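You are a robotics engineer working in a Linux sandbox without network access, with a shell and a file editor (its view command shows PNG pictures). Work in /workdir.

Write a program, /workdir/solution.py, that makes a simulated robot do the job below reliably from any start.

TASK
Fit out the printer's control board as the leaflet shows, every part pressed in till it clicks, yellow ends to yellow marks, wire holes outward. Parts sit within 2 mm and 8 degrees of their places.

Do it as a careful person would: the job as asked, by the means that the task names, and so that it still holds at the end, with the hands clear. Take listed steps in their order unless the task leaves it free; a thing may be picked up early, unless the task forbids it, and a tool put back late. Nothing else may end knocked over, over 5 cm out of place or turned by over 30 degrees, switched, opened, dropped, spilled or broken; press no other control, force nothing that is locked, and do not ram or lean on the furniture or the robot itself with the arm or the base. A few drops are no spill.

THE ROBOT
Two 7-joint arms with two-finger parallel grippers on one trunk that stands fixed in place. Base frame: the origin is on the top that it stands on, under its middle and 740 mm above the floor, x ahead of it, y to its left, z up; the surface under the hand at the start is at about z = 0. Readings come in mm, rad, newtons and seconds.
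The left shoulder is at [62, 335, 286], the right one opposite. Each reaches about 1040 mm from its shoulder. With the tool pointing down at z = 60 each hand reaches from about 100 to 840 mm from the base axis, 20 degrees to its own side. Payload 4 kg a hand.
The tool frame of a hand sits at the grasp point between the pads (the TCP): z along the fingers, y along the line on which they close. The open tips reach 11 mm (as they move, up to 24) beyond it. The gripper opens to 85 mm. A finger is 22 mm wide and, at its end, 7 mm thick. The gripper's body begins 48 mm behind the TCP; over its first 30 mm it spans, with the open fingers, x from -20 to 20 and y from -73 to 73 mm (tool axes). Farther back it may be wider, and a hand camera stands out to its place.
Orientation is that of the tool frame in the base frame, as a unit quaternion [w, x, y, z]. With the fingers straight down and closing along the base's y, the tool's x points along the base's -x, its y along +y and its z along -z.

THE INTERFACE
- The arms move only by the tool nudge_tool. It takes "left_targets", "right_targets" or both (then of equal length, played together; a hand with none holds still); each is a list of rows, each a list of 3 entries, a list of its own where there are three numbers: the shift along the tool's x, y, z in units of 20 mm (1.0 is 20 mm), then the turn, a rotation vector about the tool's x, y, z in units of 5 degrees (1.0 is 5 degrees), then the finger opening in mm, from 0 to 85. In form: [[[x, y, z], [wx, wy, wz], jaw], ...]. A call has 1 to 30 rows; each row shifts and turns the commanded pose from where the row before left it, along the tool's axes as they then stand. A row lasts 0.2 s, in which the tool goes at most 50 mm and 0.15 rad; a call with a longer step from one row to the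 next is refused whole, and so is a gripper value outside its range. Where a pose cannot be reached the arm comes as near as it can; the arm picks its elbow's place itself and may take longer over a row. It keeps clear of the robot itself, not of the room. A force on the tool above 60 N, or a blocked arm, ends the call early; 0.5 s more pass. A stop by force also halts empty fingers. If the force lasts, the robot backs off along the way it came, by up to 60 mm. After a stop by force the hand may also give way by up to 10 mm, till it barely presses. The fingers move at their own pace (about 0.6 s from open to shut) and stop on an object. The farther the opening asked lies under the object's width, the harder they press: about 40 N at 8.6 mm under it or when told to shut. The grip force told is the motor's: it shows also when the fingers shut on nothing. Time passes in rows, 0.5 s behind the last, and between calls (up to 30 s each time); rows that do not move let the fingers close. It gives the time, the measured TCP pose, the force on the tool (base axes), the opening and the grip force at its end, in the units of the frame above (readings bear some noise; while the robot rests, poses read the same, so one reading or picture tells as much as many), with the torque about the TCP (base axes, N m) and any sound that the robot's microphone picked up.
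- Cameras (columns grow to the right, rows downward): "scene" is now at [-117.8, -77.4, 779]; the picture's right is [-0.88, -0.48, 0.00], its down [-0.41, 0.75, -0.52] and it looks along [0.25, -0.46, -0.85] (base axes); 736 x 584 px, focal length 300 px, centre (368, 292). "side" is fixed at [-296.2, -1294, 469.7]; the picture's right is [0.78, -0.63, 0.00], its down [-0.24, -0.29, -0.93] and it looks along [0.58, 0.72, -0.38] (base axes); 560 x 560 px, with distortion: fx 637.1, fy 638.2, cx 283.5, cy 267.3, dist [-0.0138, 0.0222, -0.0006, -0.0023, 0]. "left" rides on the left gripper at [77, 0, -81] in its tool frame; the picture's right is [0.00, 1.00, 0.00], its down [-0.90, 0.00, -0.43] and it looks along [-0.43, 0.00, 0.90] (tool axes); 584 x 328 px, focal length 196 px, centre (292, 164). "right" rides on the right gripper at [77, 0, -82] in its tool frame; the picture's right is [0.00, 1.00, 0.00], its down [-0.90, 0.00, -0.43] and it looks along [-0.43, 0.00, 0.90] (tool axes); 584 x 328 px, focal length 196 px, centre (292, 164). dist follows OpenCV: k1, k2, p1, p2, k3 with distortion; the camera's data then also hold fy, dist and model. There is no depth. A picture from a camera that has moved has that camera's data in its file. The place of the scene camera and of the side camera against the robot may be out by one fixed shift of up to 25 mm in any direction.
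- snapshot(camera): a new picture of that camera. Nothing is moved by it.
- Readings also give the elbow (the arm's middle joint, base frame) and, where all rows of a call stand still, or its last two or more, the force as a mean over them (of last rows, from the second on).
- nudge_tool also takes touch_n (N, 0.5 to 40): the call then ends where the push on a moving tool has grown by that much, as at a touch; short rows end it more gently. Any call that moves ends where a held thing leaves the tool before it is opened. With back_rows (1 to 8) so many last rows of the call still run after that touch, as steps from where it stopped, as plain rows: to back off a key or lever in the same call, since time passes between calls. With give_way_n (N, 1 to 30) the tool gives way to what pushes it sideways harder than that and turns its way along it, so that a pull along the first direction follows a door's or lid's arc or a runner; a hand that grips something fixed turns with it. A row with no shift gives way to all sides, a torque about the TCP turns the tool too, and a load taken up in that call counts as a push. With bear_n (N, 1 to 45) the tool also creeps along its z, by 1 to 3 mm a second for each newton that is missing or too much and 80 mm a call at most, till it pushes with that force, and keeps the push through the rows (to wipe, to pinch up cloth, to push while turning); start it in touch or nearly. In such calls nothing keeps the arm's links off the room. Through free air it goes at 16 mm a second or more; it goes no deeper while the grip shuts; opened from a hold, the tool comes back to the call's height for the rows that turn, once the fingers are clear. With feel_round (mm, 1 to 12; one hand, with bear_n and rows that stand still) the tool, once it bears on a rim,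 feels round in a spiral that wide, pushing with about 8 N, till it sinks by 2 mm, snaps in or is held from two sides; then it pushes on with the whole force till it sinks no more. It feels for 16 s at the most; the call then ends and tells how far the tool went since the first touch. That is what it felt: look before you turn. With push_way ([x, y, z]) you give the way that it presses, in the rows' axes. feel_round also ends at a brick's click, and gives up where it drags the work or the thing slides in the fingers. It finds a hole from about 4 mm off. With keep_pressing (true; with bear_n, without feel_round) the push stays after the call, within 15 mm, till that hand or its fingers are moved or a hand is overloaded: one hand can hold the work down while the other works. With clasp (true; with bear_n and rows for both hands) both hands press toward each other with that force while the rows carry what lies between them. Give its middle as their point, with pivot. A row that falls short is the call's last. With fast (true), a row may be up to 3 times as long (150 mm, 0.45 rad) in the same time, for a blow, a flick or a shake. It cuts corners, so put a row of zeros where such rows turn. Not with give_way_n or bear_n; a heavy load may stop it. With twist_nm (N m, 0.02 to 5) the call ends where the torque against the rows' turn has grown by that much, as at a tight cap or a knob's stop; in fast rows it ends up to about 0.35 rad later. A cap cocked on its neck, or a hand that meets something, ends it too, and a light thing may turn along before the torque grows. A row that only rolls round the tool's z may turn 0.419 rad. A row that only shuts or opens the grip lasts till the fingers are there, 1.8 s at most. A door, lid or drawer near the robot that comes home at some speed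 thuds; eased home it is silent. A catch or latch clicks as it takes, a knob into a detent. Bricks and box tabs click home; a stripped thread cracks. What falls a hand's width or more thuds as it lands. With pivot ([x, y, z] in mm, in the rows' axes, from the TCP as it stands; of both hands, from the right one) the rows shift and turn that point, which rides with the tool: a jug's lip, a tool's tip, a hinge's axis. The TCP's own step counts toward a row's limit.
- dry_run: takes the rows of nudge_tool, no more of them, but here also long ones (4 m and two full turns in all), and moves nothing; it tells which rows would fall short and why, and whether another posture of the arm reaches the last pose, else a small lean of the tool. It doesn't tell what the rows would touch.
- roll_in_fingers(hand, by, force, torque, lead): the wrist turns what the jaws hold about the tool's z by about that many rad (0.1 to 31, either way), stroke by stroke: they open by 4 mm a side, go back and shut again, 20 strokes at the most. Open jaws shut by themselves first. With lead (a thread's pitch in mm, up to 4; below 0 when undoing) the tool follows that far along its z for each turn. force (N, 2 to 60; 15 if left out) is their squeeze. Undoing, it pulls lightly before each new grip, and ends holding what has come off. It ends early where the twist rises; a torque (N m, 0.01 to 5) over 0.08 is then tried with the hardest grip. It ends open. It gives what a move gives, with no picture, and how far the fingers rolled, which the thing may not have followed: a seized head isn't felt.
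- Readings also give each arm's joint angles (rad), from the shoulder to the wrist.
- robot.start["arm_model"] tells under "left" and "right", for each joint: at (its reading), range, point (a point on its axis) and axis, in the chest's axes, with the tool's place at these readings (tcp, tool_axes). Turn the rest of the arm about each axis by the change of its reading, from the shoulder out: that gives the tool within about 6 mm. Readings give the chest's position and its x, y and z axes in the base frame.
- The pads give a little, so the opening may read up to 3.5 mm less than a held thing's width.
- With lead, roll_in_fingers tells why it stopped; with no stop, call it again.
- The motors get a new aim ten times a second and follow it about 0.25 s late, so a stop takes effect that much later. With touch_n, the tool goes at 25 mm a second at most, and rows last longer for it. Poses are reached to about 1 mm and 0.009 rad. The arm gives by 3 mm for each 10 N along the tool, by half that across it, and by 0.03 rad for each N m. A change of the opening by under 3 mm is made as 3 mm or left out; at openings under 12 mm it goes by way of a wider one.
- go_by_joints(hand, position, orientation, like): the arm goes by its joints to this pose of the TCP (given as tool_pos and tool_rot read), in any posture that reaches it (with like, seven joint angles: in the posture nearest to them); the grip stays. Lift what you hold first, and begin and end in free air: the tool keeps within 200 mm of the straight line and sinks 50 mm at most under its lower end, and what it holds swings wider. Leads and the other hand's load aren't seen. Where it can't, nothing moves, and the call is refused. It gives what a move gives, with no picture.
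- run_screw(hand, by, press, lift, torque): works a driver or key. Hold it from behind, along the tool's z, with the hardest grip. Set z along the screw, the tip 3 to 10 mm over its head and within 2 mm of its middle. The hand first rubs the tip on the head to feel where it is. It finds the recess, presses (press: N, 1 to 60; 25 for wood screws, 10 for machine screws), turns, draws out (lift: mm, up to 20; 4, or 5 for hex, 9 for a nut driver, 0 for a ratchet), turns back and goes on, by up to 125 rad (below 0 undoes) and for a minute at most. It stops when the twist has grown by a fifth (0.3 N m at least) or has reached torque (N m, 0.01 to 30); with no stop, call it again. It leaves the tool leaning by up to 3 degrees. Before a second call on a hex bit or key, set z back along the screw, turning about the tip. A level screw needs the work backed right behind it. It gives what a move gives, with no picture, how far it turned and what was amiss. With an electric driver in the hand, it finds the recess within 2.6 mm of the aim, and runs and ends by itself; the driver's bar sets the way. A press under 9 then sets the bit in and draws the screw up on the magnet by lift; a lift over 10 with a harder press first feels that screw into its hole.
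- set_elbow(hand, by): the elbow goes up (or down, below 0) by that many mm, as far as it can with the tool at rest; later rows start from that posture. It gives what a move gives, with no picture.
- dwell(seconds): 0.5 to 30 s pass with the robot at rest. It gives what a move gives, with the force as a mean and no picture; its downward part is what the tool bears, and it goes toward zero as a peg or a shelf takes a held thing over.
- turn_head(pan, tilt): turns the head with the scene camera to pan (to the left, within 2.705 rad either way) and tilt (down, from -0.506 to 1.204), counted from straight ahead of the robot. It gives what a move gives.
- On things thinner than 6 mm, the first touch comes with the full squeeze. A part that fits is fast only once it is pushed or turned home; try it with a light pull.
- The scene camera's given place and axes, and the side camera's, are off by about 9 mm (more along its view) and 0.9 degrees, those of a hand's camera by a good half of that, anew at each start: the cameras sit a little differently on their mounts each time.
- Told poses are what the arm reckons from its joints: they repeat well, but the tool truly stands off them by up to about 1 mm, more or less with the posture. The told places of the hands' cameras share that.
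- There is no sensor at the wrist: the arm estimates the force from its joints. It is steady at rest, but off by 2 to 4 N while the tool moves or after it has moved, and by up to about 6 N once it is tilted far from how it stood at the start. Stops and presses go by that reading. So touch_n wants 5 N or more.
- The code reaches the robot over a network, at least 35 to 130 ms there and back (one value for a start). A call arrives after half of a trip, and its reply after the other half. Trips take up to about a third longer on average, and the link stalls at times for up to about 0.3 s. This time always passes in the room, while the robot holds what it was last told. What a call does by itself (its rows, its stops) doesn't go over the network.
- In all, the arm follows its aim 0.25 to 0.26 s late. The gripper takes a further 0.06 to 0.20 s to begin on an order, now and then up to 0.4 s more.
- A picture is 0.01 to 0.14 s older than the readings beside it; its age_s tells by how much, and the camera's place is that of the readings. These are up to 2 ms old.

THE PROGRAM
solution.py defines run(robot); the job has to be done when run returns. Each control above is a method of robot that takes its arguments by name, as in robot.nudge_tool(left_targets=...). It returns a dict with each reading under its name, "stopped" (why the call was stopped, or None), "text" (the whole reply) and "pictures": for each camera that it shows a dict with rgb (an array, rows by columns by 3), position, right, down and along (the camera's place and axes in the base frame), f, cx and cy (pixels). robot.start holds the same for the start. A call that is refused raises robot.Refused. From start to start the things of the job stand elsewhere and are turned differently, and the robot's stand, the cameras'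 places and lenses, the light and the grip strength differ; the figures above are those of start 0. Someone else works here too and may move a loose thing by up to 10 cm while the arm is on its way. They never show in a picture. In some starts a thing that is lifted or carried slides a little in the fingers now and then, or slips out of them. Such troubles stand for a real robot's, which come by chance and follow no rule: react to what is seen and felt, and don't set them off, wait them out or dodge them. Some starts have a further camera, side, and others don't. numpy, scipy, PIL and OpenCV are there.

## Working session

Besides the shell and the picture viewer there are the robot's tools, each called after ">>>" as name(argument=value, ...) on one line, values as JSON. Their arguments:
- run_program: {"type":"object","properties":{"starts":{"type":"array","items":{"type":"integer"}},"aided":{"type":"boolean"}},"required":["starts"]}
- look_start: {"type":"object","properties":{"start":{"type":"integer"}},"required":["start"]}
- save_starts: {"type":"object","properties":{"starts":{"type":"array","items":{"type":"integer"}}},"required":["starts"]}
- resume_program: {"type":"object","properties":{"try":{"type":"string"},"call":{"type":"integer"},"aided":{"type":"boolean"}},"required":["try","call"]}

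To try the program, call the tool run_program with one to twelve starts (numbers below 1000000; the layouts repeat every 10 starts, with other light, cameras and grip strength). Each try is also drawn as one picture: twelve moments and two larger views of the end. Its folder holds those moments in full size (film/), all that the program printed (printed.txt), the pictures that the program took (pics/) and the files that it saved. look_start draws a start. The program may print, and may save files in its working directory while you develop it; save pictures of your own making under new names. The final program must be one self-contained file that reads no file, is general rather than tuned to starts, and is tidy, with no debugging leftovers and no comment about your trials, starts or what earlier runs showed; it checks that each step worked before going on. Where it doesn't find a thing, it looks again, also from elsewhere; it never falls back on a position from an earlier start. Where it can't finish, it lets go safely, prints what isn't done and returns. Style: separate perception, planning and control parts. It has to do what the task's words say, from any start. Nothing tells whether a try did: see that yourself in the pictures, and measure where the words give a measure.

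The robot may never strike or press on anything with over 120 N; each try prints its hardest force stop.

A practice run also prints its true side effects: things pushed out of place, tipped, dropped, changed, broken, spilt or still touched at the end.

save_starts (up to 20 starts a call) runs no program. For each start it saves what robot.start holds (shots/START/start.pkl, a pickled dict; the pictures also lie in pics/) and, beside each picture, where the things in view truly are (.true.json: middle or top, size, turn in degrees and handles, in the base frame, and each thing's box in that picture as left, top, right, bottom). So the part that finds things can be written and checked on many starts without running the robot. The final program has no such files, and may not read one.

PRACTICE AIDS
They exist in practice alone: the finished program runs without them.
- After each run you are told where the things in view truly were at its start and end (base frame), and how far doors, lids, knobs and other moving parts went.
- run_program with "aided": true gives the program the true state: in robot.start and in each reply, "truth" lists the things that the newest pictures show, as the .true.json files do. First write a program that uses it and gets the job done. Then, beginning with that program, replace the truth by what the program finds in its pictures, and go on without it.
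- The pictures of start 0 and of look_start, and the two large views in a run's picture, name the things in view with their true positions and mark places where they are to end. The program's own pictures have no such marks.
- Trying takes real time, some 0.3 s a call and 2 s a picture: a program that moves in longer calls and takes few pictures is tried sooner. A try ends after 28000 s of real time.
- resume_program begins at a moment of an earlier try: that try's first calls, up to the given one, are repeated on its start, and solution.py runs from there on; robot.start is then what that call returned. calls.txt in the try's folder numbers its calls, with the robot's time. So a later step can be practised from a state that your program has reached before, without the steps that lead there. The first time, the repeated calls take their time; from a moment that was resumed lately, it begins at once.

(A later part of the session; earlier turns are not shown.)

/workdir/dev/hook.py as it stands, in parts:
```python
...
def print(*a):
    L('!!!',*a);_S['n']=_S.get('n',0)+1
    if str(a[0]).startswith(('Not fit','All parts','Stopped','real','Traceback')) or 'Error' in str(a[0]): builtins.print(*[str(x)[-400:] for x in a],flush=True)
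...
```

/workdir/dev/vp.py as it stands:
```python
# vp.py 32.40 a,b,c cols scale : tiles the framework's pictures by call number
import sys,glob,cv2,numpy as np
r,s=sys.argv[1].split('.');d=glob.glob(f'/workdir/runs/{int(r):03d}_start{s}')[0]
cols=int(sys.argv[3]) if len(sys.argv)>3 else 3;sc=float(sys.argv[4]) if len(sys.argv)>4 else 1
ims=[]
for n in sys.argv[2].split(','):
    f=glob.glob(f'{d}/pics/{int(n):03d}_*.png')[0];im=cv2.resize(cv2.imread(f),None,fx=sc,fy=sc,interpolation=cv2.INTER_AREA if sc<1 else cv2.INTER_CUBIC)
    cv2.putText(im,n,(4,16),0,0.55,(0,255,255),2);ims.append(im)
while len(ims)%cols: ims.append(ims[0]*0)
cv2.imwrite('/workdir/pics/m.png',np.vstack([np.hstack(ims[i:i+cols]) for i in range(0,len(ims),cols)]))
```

```bash
cd /workdir && cat src/i_scout.py; cat dev/hook.py
```

```text
# ======================================================================================
# Control: looking over the bench
# ======================================================================================

STRIP = 200.0


class Scout:
    """Leads the hand cameras over the bench and keeps the account of what lies there."""

    def __init__(self, crew, bench, head_picture):
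        self.crew, self.bench, self.top = crew, bench, TopMap()
        eye, along = np.array(head_picture['position']), np.array(head_picture['along'])
        self.middle = float(np.clip(eye[1] - along[1] * eye[2] / min(along[2], -0.3), -700, 700))
        self.main = 'right' if self.middle < 0 else 'left'
        self.lost_at, self.dropped, self.blind = [], [], set()

    def survey(self):
        """Finds the board, the holders, the furniture and the parts that show from above."""
        hand, bench, strips = self.main, self.bench, {}
        self.crew.arms[hand].open_to(85)
        ways = np.sign(self.middle - self.crew.arms[hand].tool[1, 3]) * np.array([-2, -1, 0, 1, 2, 3, 4, 5, -3, -4, -5])
        for count, y in enumerate(self.middle + STRIP * ways):
            strips[y] = self._overhead(hand, 240, y, 330) if abs(y) < 1050 else None
            if count >= 4 and strips[y] or count == 4:
                bench.board = find_board([view for view in strips.values() if view])
                if bench.board is not None:
                    break
        else:
            raise Trouble('the board was not found')
        self.middle = bench.board[1, 3]
        for y in np.r_[min(strips) - STRIP * np.arange(1, 4), max(strips) + STRIP * np.arange(1, 4)]:
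            if abs(y - self.middle) < WORK_SPAN + 40:
                strips[y] = self._overhead(hand, 240, y, 330)
        if not self.calibrate(hand):
            raise Trouble(f'the {hand} camera could not be brought over the board')
        views = [self.crew.arms[hand].camera.revised(view) for view in strips.values() if view]
        bench.holders, bench.furniture = find_holders(views), Solids()
        self.top.add_survey(views)
        for view in views:
            self.note(view)
        self._outline_furniture()
        bench.parts = [part for part in bench.parts if self._in_work_area(part.centre)]

    def _outline_furniture(self):
        self.bench.furniture = self.top.furniture(replace(self.bench, parts=[part for part in self.bench.parts if part.long]).clutter())

    def calibrate(self, hand):
        """Finds out, from views of the board, how a hand's camera sits on its mount. Tells whether that is known."""
        bench, camera = self.bench, self.crew.arms[hand].camera
        if camera.calibrated or hand in self.blind:
            return camera.calibrated
        first = not self.crew.arms[other_hand(hand)].camera.calibrated
        views = list(itertools.islice(self._views(hand, bench.board[:3, 3], 175, WIDE_RAYS, by_turn=True), 6))
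        if len(views) < 2:
            self.blind.add(hand)
            return False
        for _ in range(4):
            before = camera.mount
            camera.mount, board, camera.blur = calibrate(bench.board_shape(), views, bench.board, 20 if first else 1)
            bench.board = board if first else bench.board
            views = [camera.revised(view) for view in views]
            if max(apart(before, camera.mount)) < 1:
                break
        camera.calibrated = True
        return True

    def _overhead(self, hand, x, y, height):
        arm = self.crew.arms[hand]
        for tool in itertools.islice(overhead_poses(self.crew.motion(hand, True), arm.camera.mount, arm.tool, x, y, height), 3):
            with contextlib.suppress(NoWay):
                self.crew.go(hand, tool)
                return self.crew.look(hand)
        return None

    def _views(self, hand, target, depth, rays, part=None, by_turn=False):
        """Views of a point from ever new sides; of a part whose pose is known, toward its telling side."""
        arm = self.crew.arms[hand]
        arm.open_to(85)
        vantages = Vantages(self.crew.motion(hand, True), arm.camera.mount,
                            self.bench.clutter(part) + self.bench.furniture, target, depth, rays)
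        for _ in range(14):
            facing = part.pose[:3, 0 if part.kind in TERMINALS else 2] if part and part.kind else None
            tool = vantages.next(arm.tool, by_turn, facing)
            if tool is None:
                return
            try:
                self.crew.go(hand, tool)
            except NoWay:
                vantages.taken.pop()
            else:
                yield self.crew.look(hand)

    def _any_views(self, target, depth, rays, part=None):
        """Views by the main hand, and where that has none by the other."""
        for hand in (self.main, other_hand(self.main)):
            if self.calibrate(hand):
                yield from self._views(hand, target, depth, rays, part)

    def _in_work_area(self, point):
        return (-65 < point[0] < 560 and abs(point[1] - self.middle) < WORK_SPAN + 40
                and self.bench.furniture.clearance(np.r_[point, 0])[()] > -15)

    def _trued_up(self, view, point):
        place = apply(inverse(self.bench.board), point) * (1, 1, 0)
        return trued_up(view, self.bench.board_shape(), self.bench.board, place)

    def note(self, view, strays=False):
        """Enters the parts that a view shows anew and strikes out those that are gone.

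        Gives the view's blobs; with `strays` also those on the board, which are not entered.
        """
        bench, bare = self.bench, bare_top(view)
        self.top.add(view, bare)
        bench.spots = self.top.spots(self.middle)
        eye = view.camera[:3, 3]
        read = self._cover(view, [part for part in bench.loose() if part.kind])
        blobs = find_blobs(view, bare, bench.holders, bench.board_shape(), bench.board, read, strays)
        blobs = [blob for blob in blobs if self._in_work_area(blob.pose[:3, 3]) and unit(eye - blob.pose[:3, 3])[2] > 0.5]
        plain = bare | is_pink(view.rgb)
        for part in bench.loose():
            corners = part.solids().corners()
            mask = cover(view, corners)
            own = [blob for blob in blobs if blob.share_in(mask) > 0.3]
            if not own and view.shows(corners.reshape(-1, 3)).all() and plain[mask].mean() > 0.95:
                self.lose(part)
                continue
            nearest = min(own, key=lambda blob: np.linalg.norm(blob.pose[:3, 3] - part.centre), default=None)
            if nearest and not part.kind and not part.checked and nearest.whole and nearest.distance < part.distance - 20:
                part.take(nearest)
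        self._enter([blob for blob in blobs if blob.pose[2, 3] < BOARD_HEIGHT], view)
        return blobs

    @staticmethod
    def _cover(view, parts):
        return cover(view, [corners for part in parts for corners in part.solids().corners(1.5 * part.long)], 3)

    def _enter(self, blobs, view):
        known = self._cover(view, self.bench.loose())
        self.bench.parts += [Part().take(blob) for blob in blobs if blob.share_in(known) < 0.3]

    def lose(self, part):
        if part in self.bench.parts:
            self.bench.parts.remove(part)
            self.lost_at.append(part.centre)

    def inspect(self, part):
        """Reads the kind and pose of a part, and of those close to it, from near by."""
        part.forget()
        bench, views, seen = self.bench, [], []
        stray = bench.beside_board(part.centre, 60 if part.long else 1)
        rays = WIDE_RAYS + ((-0.45, -0.35), (0.45, -0.35)) if part.long else NEAR_RAYS
        for view in self._any_views(part.centre, 165 if part.long else 105, rays, part):
            views.append(self._trued_up(view, part.centre) if stray else view)
            seen.append(self.note(views[-1], stray))
            if part not in bench.parts:
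                return
            if len(seen) in (3, 5, 7) and (self._read(part, seen) or len(seen) == (7 if part.kind else 5)):
                break
        else:
            self._read(part, seen)
        part.checked = True
        self._outline_furniture()
        if part.kind:
            seen = [self.note(view, stray) for view in views]
        elif part.centre[2] > BOARD_HEIGHT or len(self._blobs_of(part, seen)) < 2:
            bench.parts.remove(part)
        for other in bench.loose():
            if other in bench.parts and not other.kind and not other.checked and other.solids().clearance(np.r_[part.centre, 0], 99)[()] < 45:
                other.checked = self._read(other, seen)

    @staticmethod
    def _blobs_of(part, seen):
        def off(blob):
            sight = unit(blob.pose[:3, 3] - blob.view.camera[:3, 3])
            return np.linalg.norm(np.cross(blob.pose[:3, 3] - part.centre, sight))
        near = [[blob for blob in blobs if off(blob) < (70 if part.long else 18)] for blobs in seen]
        rank = (lambda blob: -len(blob.pixels) * blob.hues[ORANGE]) if part.long else off
        return sorted((min(blobs, key=rank) for blobs in near if blobs), key=lambda blob: not blob.whole)

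    def _read(self, part, seen):
        """Sets the part's kind and pose if the views allow; tells whether they leave no doubt."""
        bench, blobs = self.bench, self._blobs_of(part, seen)
        if len(blobs) < 2:
            return False
        likeness = {kind: np.mean([blob.likeness(kind) for blob in blobs]) for kind in KINDS}
        small = [kind for kind in KINDS if kind is not BRIDGE]
        kinds = [kind for kind in small if likeness[kind] > max(0.4, max(map(likeness.get, small)) - 0.25)]
        if likeness[BRIDGE] > 0.4 and max(blob.size[1] for blob in blobs) > LONGEST_SMALL_PART:
            kinds = [BRIDGE]
        if not kinds:
            return False
        leaning = bool(bench.clutter(part).clearance(np.r_[crossing(blobs), 0])[()] < 15) and not part.long
        levels = [0.0] + [HOLDER.high[0, 2], BOARD_HEIGHT + PLATE.high[0, 2], BOARD_HEIGHT] * leaning
        readings = recognise(blobs, kinds, levels, leaning, bench.scenery(part))
        if readings[0].explained < (0.6 if part.long else GOOD_READING) and not leaning:
            others = recognise(blobs, kinds, levels, True, bench.scenery(part))
            readings = (max(readings, others, key=lambda found: found[0].explained) if part.long
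                        else sorted(readings + others, key=lambda reading: reading.cost))
        best = readings[0]
        in_sight = np.mean([blob.view.shows(apply(best.pose, best.kind.hull)).mean() for blob in blobs])
        if best.explained < FAIR_READING or in_sight < 0.35:
            return False
        part.kind, part.pose, part.likeness = best.kind, best.pose, likeness
        bench.parts = [other for other in bench.parts if other is part or other.seat or not part.fills_place_of(other)]
        alike, sure = [best.pose], best.explained > GOOD_READING and len(blobs) > 2
        if best.kind in TERMINALS:
            alike.append(best.pose @ turn(EZ, 180))
            evidence = sum(hole_evidence(best.kind, best.pose, blob.view, bench.clutter(part)) for blob in blobs)
            part.pose, sure = alike[evidence < 0], sure and abs(evidence) > 0.8
        rivals = [r for r in readings if r.kind is not best.kind or not any(same_pose(best.kind, r.pose, at) for at in alike)]
        part.sure = sure and all(r.cost > 1.04 * best.cost for r in rivals)
        return part.sure

    def look_for_dropped(self):
        """Looks round where a part has left the fingers, till one like it shows: it may lie in the next one's way."""
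        while self.dropped:
            part, point = self.dropped.pop()
            kind, known = part.kind or max(KINDS, key=part.likeness.get), list(self.bench.parts)
            for _ in self._search_round(point, kind):
                if any(new.likeness[kind] > 0.6 for new in self.bench.parts if new not in known):
                    break

    def find(self, kind):
        """A loose part of this kind whose pose is known; failing that, an unread one that looks like it."""
        searches, in_vain = self._searches(kind), []

        def worth_a_look(part):
            return not part.checked and sum(np.linalg.norm(part.centre - point) < 130 for point in in_vain) < 3
        for _ in range(120):
            ready = [part for part in self.bench.loose() if part.kind is kind and not worth_a_look(part)]
            likely = [part for part in self.bench.loose() if part.may_be(kind, 0.45, 0.2) and worth_a_look(part)]
            unread = [part for part in self.bench.loose() if not part.kind and not part.long and part.checked
                      and part.may_be(kind, 0.75, 0.1) and sum(move is None or move.rough for move in part.failures) < 3]
            least = min((len(part.failures) for part in likely), default=np.inf)
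            if any(len(part.failures) <= least + 1 for part in ready):
                return min(reversed(ready), key=lambda part: len(part.failures))
            if likely:
                part = max(likely, key=lambda part: part.likeness[kind] - len(part.failures))
                self.inspect(part)
                in_vain += [] if part.kind and part in self.bench.parts else [part.centre]
            elif unread:
                return unread[0]
            elif not next(searches, False):
                break
        raise NotFound(f'no {kind.name} was found')

    def _searches(self, kind):
        """Ever wider looks for a part that is missing."""
        points = []
        while self.lost_at:
            points.append(self.lost_at.pop())
            yield from self._search_round(points[-1], kind)
        yield from self._search_gaps()
        for part in self.bench.loose():
            part.distance = np.inf
        for y in self.middle + 150 * np.array([0, -1, -2, -3, 1, 2, 3]):
            view = self._overhead(self.main, 220, y, 250)
            if view:
                self.note(view)
                yield True

        def promise(part):
            near = any(part.solids().clearance(np.r_[point[:2], 10, 0], 999)[()] < 80 for point in points)
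            return part.likeness[kind] + 0.5 * near - part.checked
        suspects = sorted(self.bench.loose(), key=promise, reverse=True)
        yield from self._search_among(suspects[:3])
        yield from self._search_board(kind)
        yield from self._search_edges()
        yield from self._search_among(suspects[3:])

    def _search_round(self, point, kind):
        """Looks at what lies under a point, and on the board if that is near."""
        for view in itertools.islice(self._any_views(np.r_[point[:2], 10], 220, WIDE_RAYS), 2):
            self.note(view)
            yield True
        if self.bench.beside_board(point, 40):
            yield from self._search_board(kind)

    def _search_among(self, parts):
        """Reads these parts, since one of them may have been taken for something else, or hide a second one."""
        for part in parts:
            if part in self.bench.parts:
                self.inspect(part)
                yield True

    def _search_gaps(self):
        """Looks where the top has not been seen bare."""
        tried = [arm.chain.column[0] for arm in self.crew.arms.values()] + [HEAD_POST[0]]
        for _ in range(10):
            cells = self.top.unexplained(self.middle, self.bench.clutter() + self.bench.furniture)
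            cells = cells[ball_gaps(np.c_[cells, np.zeros(len(cells))][:, None], np.array(tried)) > 8]
            if not len(cells):
                return
            tried.append(np.r_[cells[np.abs(cells[:, 1] - self.middle).argmin()], 30])
            for view in itertools.islice(self._any_views(tried[-1][:3], 190, WIDE_RAYS), 1):
                self.note(view)
                yield True

    def _search_board(self, kind):
        """Looks for a part that lies on the board."""
        for y in (-50, 50):
            middle = apply(self.bench.board, (0, y, 0))
            for view in itertools.islice(self._any_views(middle, 150, WIDE_RAYS), 2):
                view = self._trued_up(view, middle)
                self._enter([blob for blob in self.note(view, True) if blob.likeness(kind) > 0.65], view)
                yield True

    def _search_edges(self):
        """Looks round the board from near by."""
        for x, y in ((-85, -70), (-85, 70), (0, 120), (85, 70), (85, -70), (0, -120)):
            target = apply(self.bench.board, (x, y, 8 - BOARD_HEIGHT))
            for view in itertools.islice(self._any_views(target, 140, WIDE_RAYS), 2):
                self.note(view)
                yield True

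    def check_seats(self, parts):
        """Looks whether these parts sit rightly in their seats; one that doesn't counts as loose again."""
        middle = np.mean([part.centre for part in parts], axis=0)
        spread = max(np.linalg.norm(part.centre - middle) + part.kind.body.radius for part in parts)
        views = list(itertools.islice(self._any_views(middle, 95 + 0.7 * spread, WIDE_RAYS, parts[0]), 2))
        for part in parts:
            part.checked = True
            if not self._sits(part, views):
                near = list(itertools.islice(self._any_views(part.centre, 165 if part.long else 100, NEAR_RAYS, part), 3))
                if not self._sits(part, near, True):
                    print(f'{part.seat.label}: the {part.kind.name} does not sit rightly')
                    self._unseat(part, near)

    def _unseat(self, part, views):
        """Counts a part as loose. Its pose stays known if it merely stands the wrong way round in its socket."""
        part.pose = part.pose @ turn(EZ, 180)
        if self._sits(part, views):
            part.seat, part.sure = None, True
        else:
            part.forget()

    def _sits(self, part, views, if_unclear=False):
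        views = [self._trued_up(view, part.centre) for view in views if view.shows(part.centre[None]).all()]
        if not views:
            return if_unclear
        planned, others = read_in_seat(part.kind, part.pose, views, self.bench.scenery(part))
        off = [r for r in others if not same_pose(part.kind, r.pose, part.pose, 1.8, 7)]
        if part.kind in TERMINALS:
            off = [r for r in off if r.pose[:3, 0] @ part.pose[:3, 0] > 0]
            evidence = sum(hole_evidence(part.kind, part.pose, view, self.bench.clutter(part)) for view in views)
            if evidence < (-0.8 if if_unclear else 0.5):
                return False
        if if_unclear:
            return planned.explained > 0.15 and all(r.cost > 0.8 * planned.cost for r in off)
        return planned.explained > FAIR_READING and all(r.cost > 0.92 * planned.cost for r in off)
import time,sys,traceback,builtins,resource
exec(open('/workdir/dev/store.py').read())
np.set_printoptions(precision=1,suppress=True,linewidth=200)
_F=open('log.txt','w');_T0=time.time();_S={'v':0,'d':0,'calls':0,'truth':None,'t':0}
DEG=np.r_[1,1,1,57.3,57.3,57.3]
def L(*a): builtins.print(*a,file=_F,flush=True)
def print(*a):
    L('!!!',*a);_S['n']=_S.get('n',0)+1
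    if str(a[0]).startswith(('Not fit','All parts','Stopped','real','Traceback')) or 'Error' in str(a[0]): builtins.print(*[str(x)[-400:] for x in a],flush=True)
def D(name,o):
    _S['d']+=1;n=f'd{_S["d"]:03d}_{name}';dump(n+'.pkl',o);return n
def _vn(v):
    e=_RGB.get(id(v.rgb));return e[0] if e else -1
def _who():
    f=sys._getframe(2);o=[]
    while f and len(o)<2:
        n=f.f_code.co_name
        if n not in('g','look','_look','run_rows','follow','line','_call','w','_go_by_joints','_travel','go','_go'): o.append(n)
        f=f.f_back
    return '<'.join(o)
def _truth(p):
    if not _S['truth']: return ''
    t=min(_S['truth'],key=lambda t:np.linalg.norm(np.array(t['centre'])-p));return f"TRUE {t['name']} d{np.array(t['centre'])-p} yaw{t.get('yaw')} tilt{t.get('tilt')}"
class _Robot:
    def __init__(s,r): s.r=r;s.start=r.start;s.Refused=r.Refused
    def __getattr__(s,name):
        def g(**kw):
            _S['calls']+=1
            try: r=getattr(s.r,name)(**kw)
            except s.r.Refused as e: L('    REFUSED',name,str(e)[:200]);raise
            if name=='dry_run': 'short' in r['text'] and L('    DRY',r['text'][:110]);return r
            if name=='snapshot': _S['truth']=r.get('truth');_S['pic']=r['pictures'][kw['camera']]['rgb'];return r
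            h=kw.get('hand') or ('left' if 'left_targets' in kw else 'right');rows=kw.get(h+'_targets',[]);_S['t']=r['t']
            opt={k:v for k,v in kw.items() if k in('touch_n','bear_n','feel_round')}
            odd={k:v for k,v in r.items() if k not in('pictures','text','truth','t','stopped','stops so far') and not k.startswith(('left','right','chest','head'))}
            L(f'    #{_S["calls"]} {r["t"]:.0f} {name[:2]}{len(rows) or ""} {h[0]}',np.array(r[h+'_tool_pos']),'F',np.array(r[h+'_wrist_force']),'g',r[h+'_finger_gap'],opt or '',r['stopped'] or '',odd or '',_who())
            return r
        return g
def wrap(owner,name,after):
    f=owner[name] if isinstance(owner,dict) else getattr(owner,name)
    def w(*a,**k):
        t=time.process_time();r=f(*a,**k);after(r,time.process_time()-t,*a,**k);return r
    if isinstance(owner,dict): owner[name]=w
    else: setattr(owner,name,w)
def _look(v,t,arm,balls):
    _S['v']+=1;_RGB[id(v.rgb)]=(_S['v'],weakref.ref(v.rgb));tag=_who()
    pickle.dump({**v.__dict__,'rgb':cv2.imencode('.png',_S['pic'])[1],'grey':arm.camera.grey,'free':np.packbits(v.free>0),'truth':_S['truth'],'tag':tag},open(f'v{_S["v"]:03d}.pkl','wb'))
    L(f'   view {_S["v"]} {tag}')
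wrap(Arm,'look',_look)
G=globals()
wrap(G,'calibrate',lambda r,t,*a:L('  CAL',D('cal',(a,r)),untwist(inverse(CAMERA_MOUNT)@r[0])*DEG,'board',untwist(r[1])*DEG,r[2],f'{t:.1f}s'))
def _rec(R,t,blobs,kinds,levels,leaning,scenery):
    c=apply(R[0].pose,R[0].kind.middle)
    L('  REC',D('rec',((blobs,kinds,levels,leaning,scenery),R)),[_vn(b.view) for b in blobs],'lean'*leaning,c,'up',R[0].pose[2,:3],[(r.kind.name[:8],round(float(r.explained),2),round(r.cost)) for r in R],f'{t:.1f}s',_truth(c))
wrap(G,'recognise',_rec)
def _con(r,t,kind,at,v,scenery):
    c=apply(r.pose,kind.middle);L('  CONF',D('conf',((kind,at,v,scenery),r)),_vn(v),c-apply(at,kind.middle),f'{apart(at,r.pose)[1]:.1f}deg expl {r.explained:.2f}',_truth(c))
wrap(G,'confirm',_con)
def _hand(r,t,kind,handle,held,v):
    d=np.r_[apply(r.pose,kind.middle)-apply(held,kind.middle),untwist(r.pose@inverse(held))[3:]]*DEG
    L('  HAND',D('hand',((kind,handle,held,v),r)),_vn(v),d,f'expl {r.explained:.2f} {t:.1f}s',_truth(apply(v.tool@held,kind.middle)))
wrap(G,'read_in_hand',_hand)
def _seat(r,t,kind,goal,V,scenery):
    p,O=r;L('  SEAT',D('seat',((kind,goal,V,scenery),r)),kind.name[:8],[_vn(v) for v in V],f'expl {p.explained:.2f}',[(*np.round(apart(goal@shift(kind.middle),o.pose@shift(kind.middle)),1).tolist(),round(float(o.cost/p.cost),2)) for o in O],f'{t:.1f}s',_truth(apply(goal,kind.middle)))
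wrap(G,'read_in_seat',_seat)
wrap(G,'hole_evidence',lambda r,t,k,at,v,c:L('   HOLES',_vn(v),round(r,2)))
wrap(G,'locate_board',lambda r,t,s,b,v,p:L('  BOARD',_vn(v),untwist(inverse(b@shift(p))@r@shift(p))*DEG,f'{t:.1f}s'))
def _mv(m,t,P):
    n=D('plan',(P.bench,P.motions,P.hand_costs,P.part,P.seat,m))
    if m is None: return L(' MOVE none',n,P.kind.name,P.part.centre,f'{t:.1f}s')
    L(' MOVE',n,P.seat.label,P.kind.name,P.part.centre,m.hand,f'h{P.kind.handles.index(m.grasp.handle)} tilt {tilt_of(m.start@m.grasp.tool):.0f}>{tilt_of(m.end@m.grasp.tool):.0f} cost {m.cost:.1f}',np.array(m.grasp.margins),'SEAT' if m.seat else m.end[:2,3],f'{t:.1f}s','pad',apply(inverse(m.grasp.tool),m.grasp.handle.middle))
wrap(MovePlanner,'next_move',_mv);wrap(MovePlanner,'move_aside',_mv)
def _plan(r,t,m,tool,q,goal):
    if r is None: L('  NOWAY',D('way',(m,tool,q,goal)),f'{t:.1f}s')
wrap(Motion,'plan',_plan)
def _sur(r,t,s):
    L(' SURVEY',D('sur',(s.bench,s.top)),[h[:2,3] for h in s.bench.holders])
    for p in s.bench.parts: k=max(p.likeness,key=p.likeness.get);L('     ',p.centre,p.size,k.name,round(p.likeness[k],2))
wrap(Scout,'survey',_sur)
wrap(Scout,'lose',lambda r,t,s,p:L('  LOST',p.centre))
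_press=Arm.press
def press(s,*a,**k):
    t0=s.tool;r=_press(s,*a,**k);L('  PRESS',s.tool[:3,3]-t0[:3,3],f'{apart(t0,s.tool)[1]:.1f}deg',r.get('heard'),r['stopped']);return r
Arm.press=press
if os.path.exists('/workdir/dev/extra.py'): exec(open('/workdir/dev/extra.py').read())
_run=run
def run(robot):
    try: _run(_Robot(robot))
    except Exception: print(traceback.format_exc()[-900:])
    print(f'real {_S.get("n",1)-1} troubles {time.time()-_T0:.0f}s cpu {time.process_time():.0f}s sim {_S["t"]:.0f}s views {_S["v"]} calls {_S["calls"]} mem {resource.getrusage(0).ru_maxrss//1024}')

_cy=Crew._carry
def _c(s,hand,goal):
    t=time.process_time();a=s.arms[hand];t0=a.tool;ok=_cy(s,hand,goal);L('    CARRY',ok,f'{apart(t0,goal)[0]:.0f}mm {apart(t0,goal)[1]:.0f}deg {time.process_time()-t:.1f}s',a.joints.round(1).tolist());return ok
Crew._carry=_c
```

```bash
cd /workdir && python3 - <<'E'
import glob,json,re
fs=sorted(glob.glob('runs/045_start160/pics/*_right.json')+glob.glob('runs/045_start160/pics/*_left.json'),key=lambda f:int(re.findall(r'/(\d+)_',f)[-1]))
import numpy as np
out=[]
for f in fs:
    j=json.load(open(f));n=int(re.findall(r'/(\d+)_',f)[-1])
    p=np.array(j['position']);r,d,a=map(np.array,(j['right'],j['down'],j['along']))
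    # tool axes
    z=-0.43*d+0.9*a; x=-0.9*d-0.43*a
    tcp=p-77*x+82*z
    if np.hypot(tcp[0]-281,tcp[1]+420)<22 and tcp[2]<110: out.append((n,f[-10:-5],tcp.round().tolist()))
for o in out: print(o)
E
```

```text
(161, 'right', [295.0, -408.0, 101.0])
(259, 'right', [302.0, -418.0, 93.0])
(315, 'right', [302.0, -419.0, 94.0])
(319, 'right', [301.0, -420.0, 79.0])
(590, 'right', [268.0, -424.0, 101.0])
(908, 'right', [278.0, -414.0, 83.0])
```

```bash
cd /workdir && python3 dev/vp.py 45.160 105,107,117,121,123,247,249,256,259,267,305,312,315,319,327,329,331,337,339,341 4 0.7
```

```text
(no output)
```

View /workdir/pics/m.png

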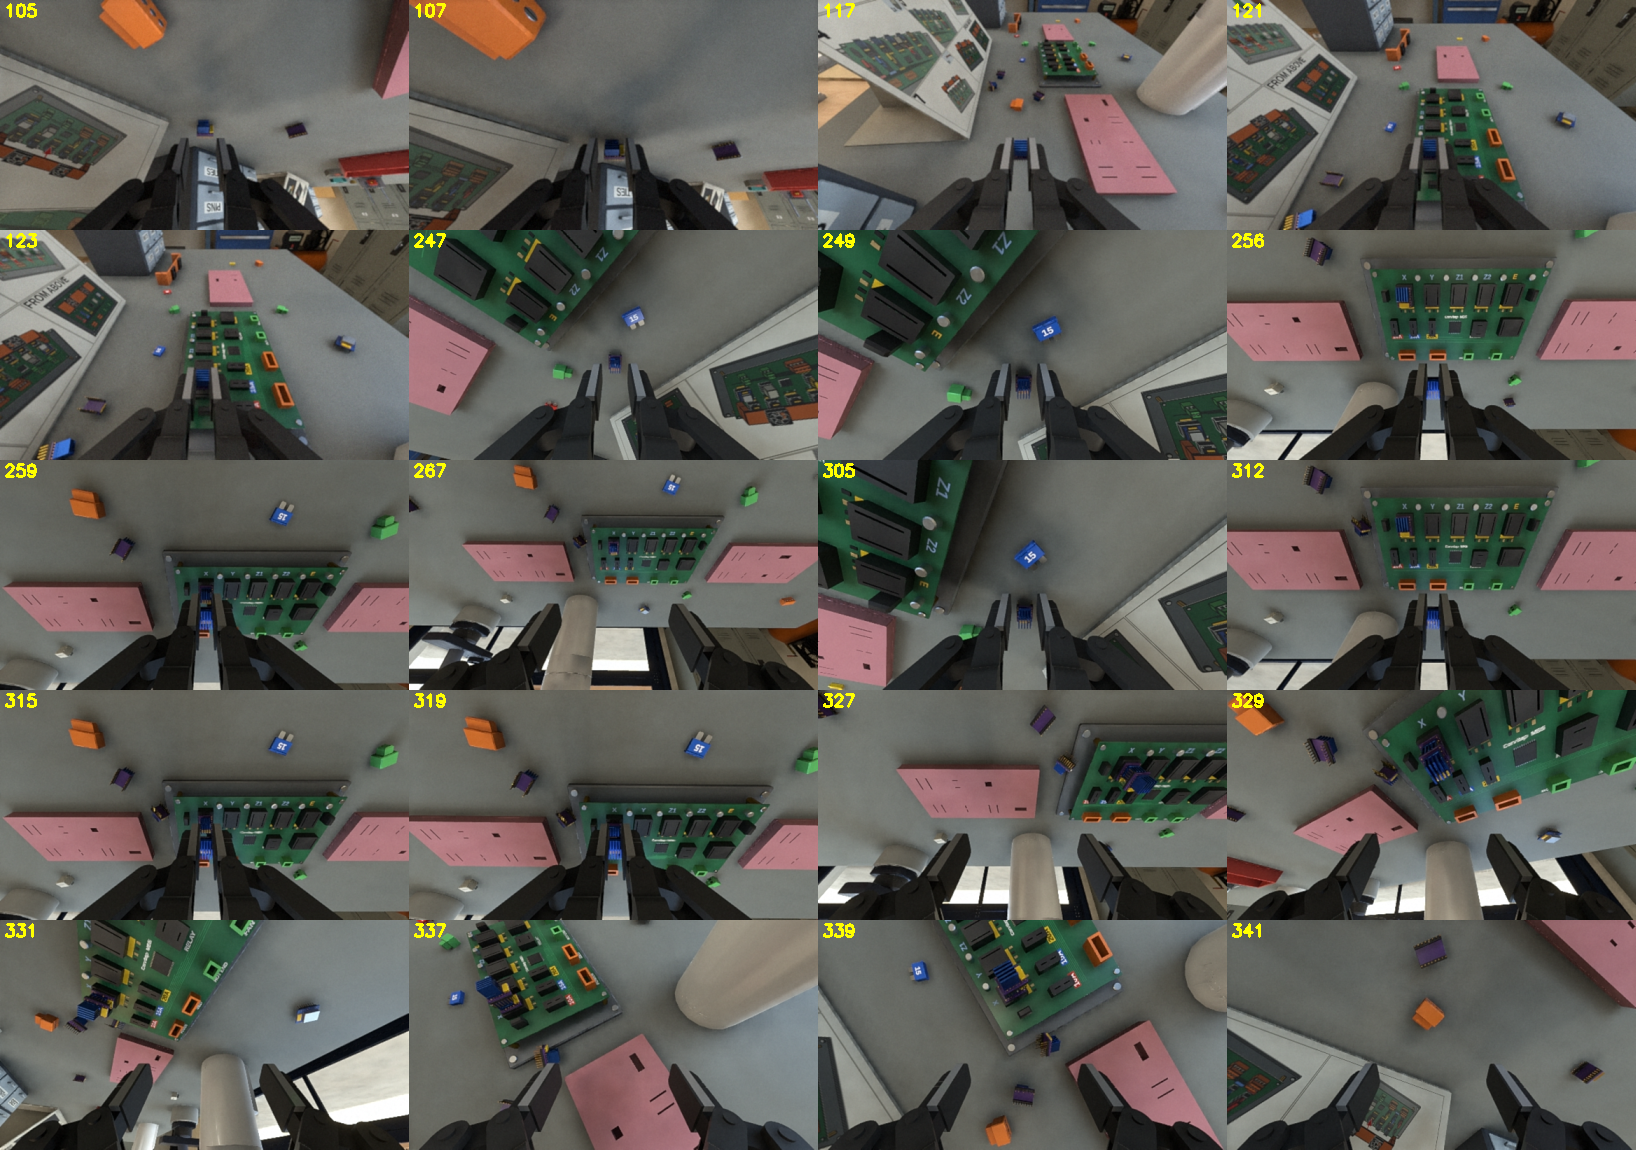

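```bash
cd /workdir && python3 dev/vp.py 45.160 142,147,153,159,161,165,170,172,174,176,183,185 3 0.95 && cp pics/m.png pics/m1.png; python3 dev/vp.py 45.160 343,347,354,356,366,370,377,379,381,389,391,399,403,405,420,425,427,429,431,434 4 0.7; sed -n 96,116p runs/045_start160/calls.txt; sed -n 266,292p runs/045_start160/calls.txt
```

```text
96 223.3 s nudge_tool
97 223.3 s snapshot
98 225.1 s nudge_tool
99 225.1 s snapshot
100 226.2 s nudge_tool
101 227.0 s nudge_tool
102 227.7 s nudge_tool
103 229.1 s nudge_tool
104 235.6 s nudge_tool
105 236.8 s nudge_tool
106 238.3 s nudge_tool
107 239.2 s nudge_tool
108 241.5 s go_by_joints
109 244.2 s go_by_joints
110 246.9 s go_by_joints
111 249.9 s go_by_joints
112 253.4 s go_by_joints
113 254.1 s nudge_tool
114 258.2 s go_by_joints
115 258.3 s snapshot
116 263.7 s go_by_joints
266 534.0 s snapshot
267 535.6 s nudge_tool
268 537.2 s nudge_tool
269 537.7 s dry_run
270 539.9 s nudge_tool
271 542.4 s nudge_tool
272 542.5 s snapshot
273 543.0 s dry_run
274 544.8 s nudge_tool
275 544.8 s snapshot
276 546.6 s nudge_tool
277 547.4 s nudge_tool
278 548.6 s nudge_tool
279 548.6 s snapshot
280 550.0 s nudge_tool
281 550.7 s nudge_tool
282 551.7 s nudge_tool
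283 553.0 s nudge_tool
284 554.6 s nudge_tool
285 556.1 s nudge_tool
286 557.4 s nudge_tool
287 557.4 s snapshot
288 559.4 s nudge_tool
289 559.5 s snapshot
290 561.4 s nudge_tool
291 561.5 s snapshot
292 575.8 s go_by_joints
```

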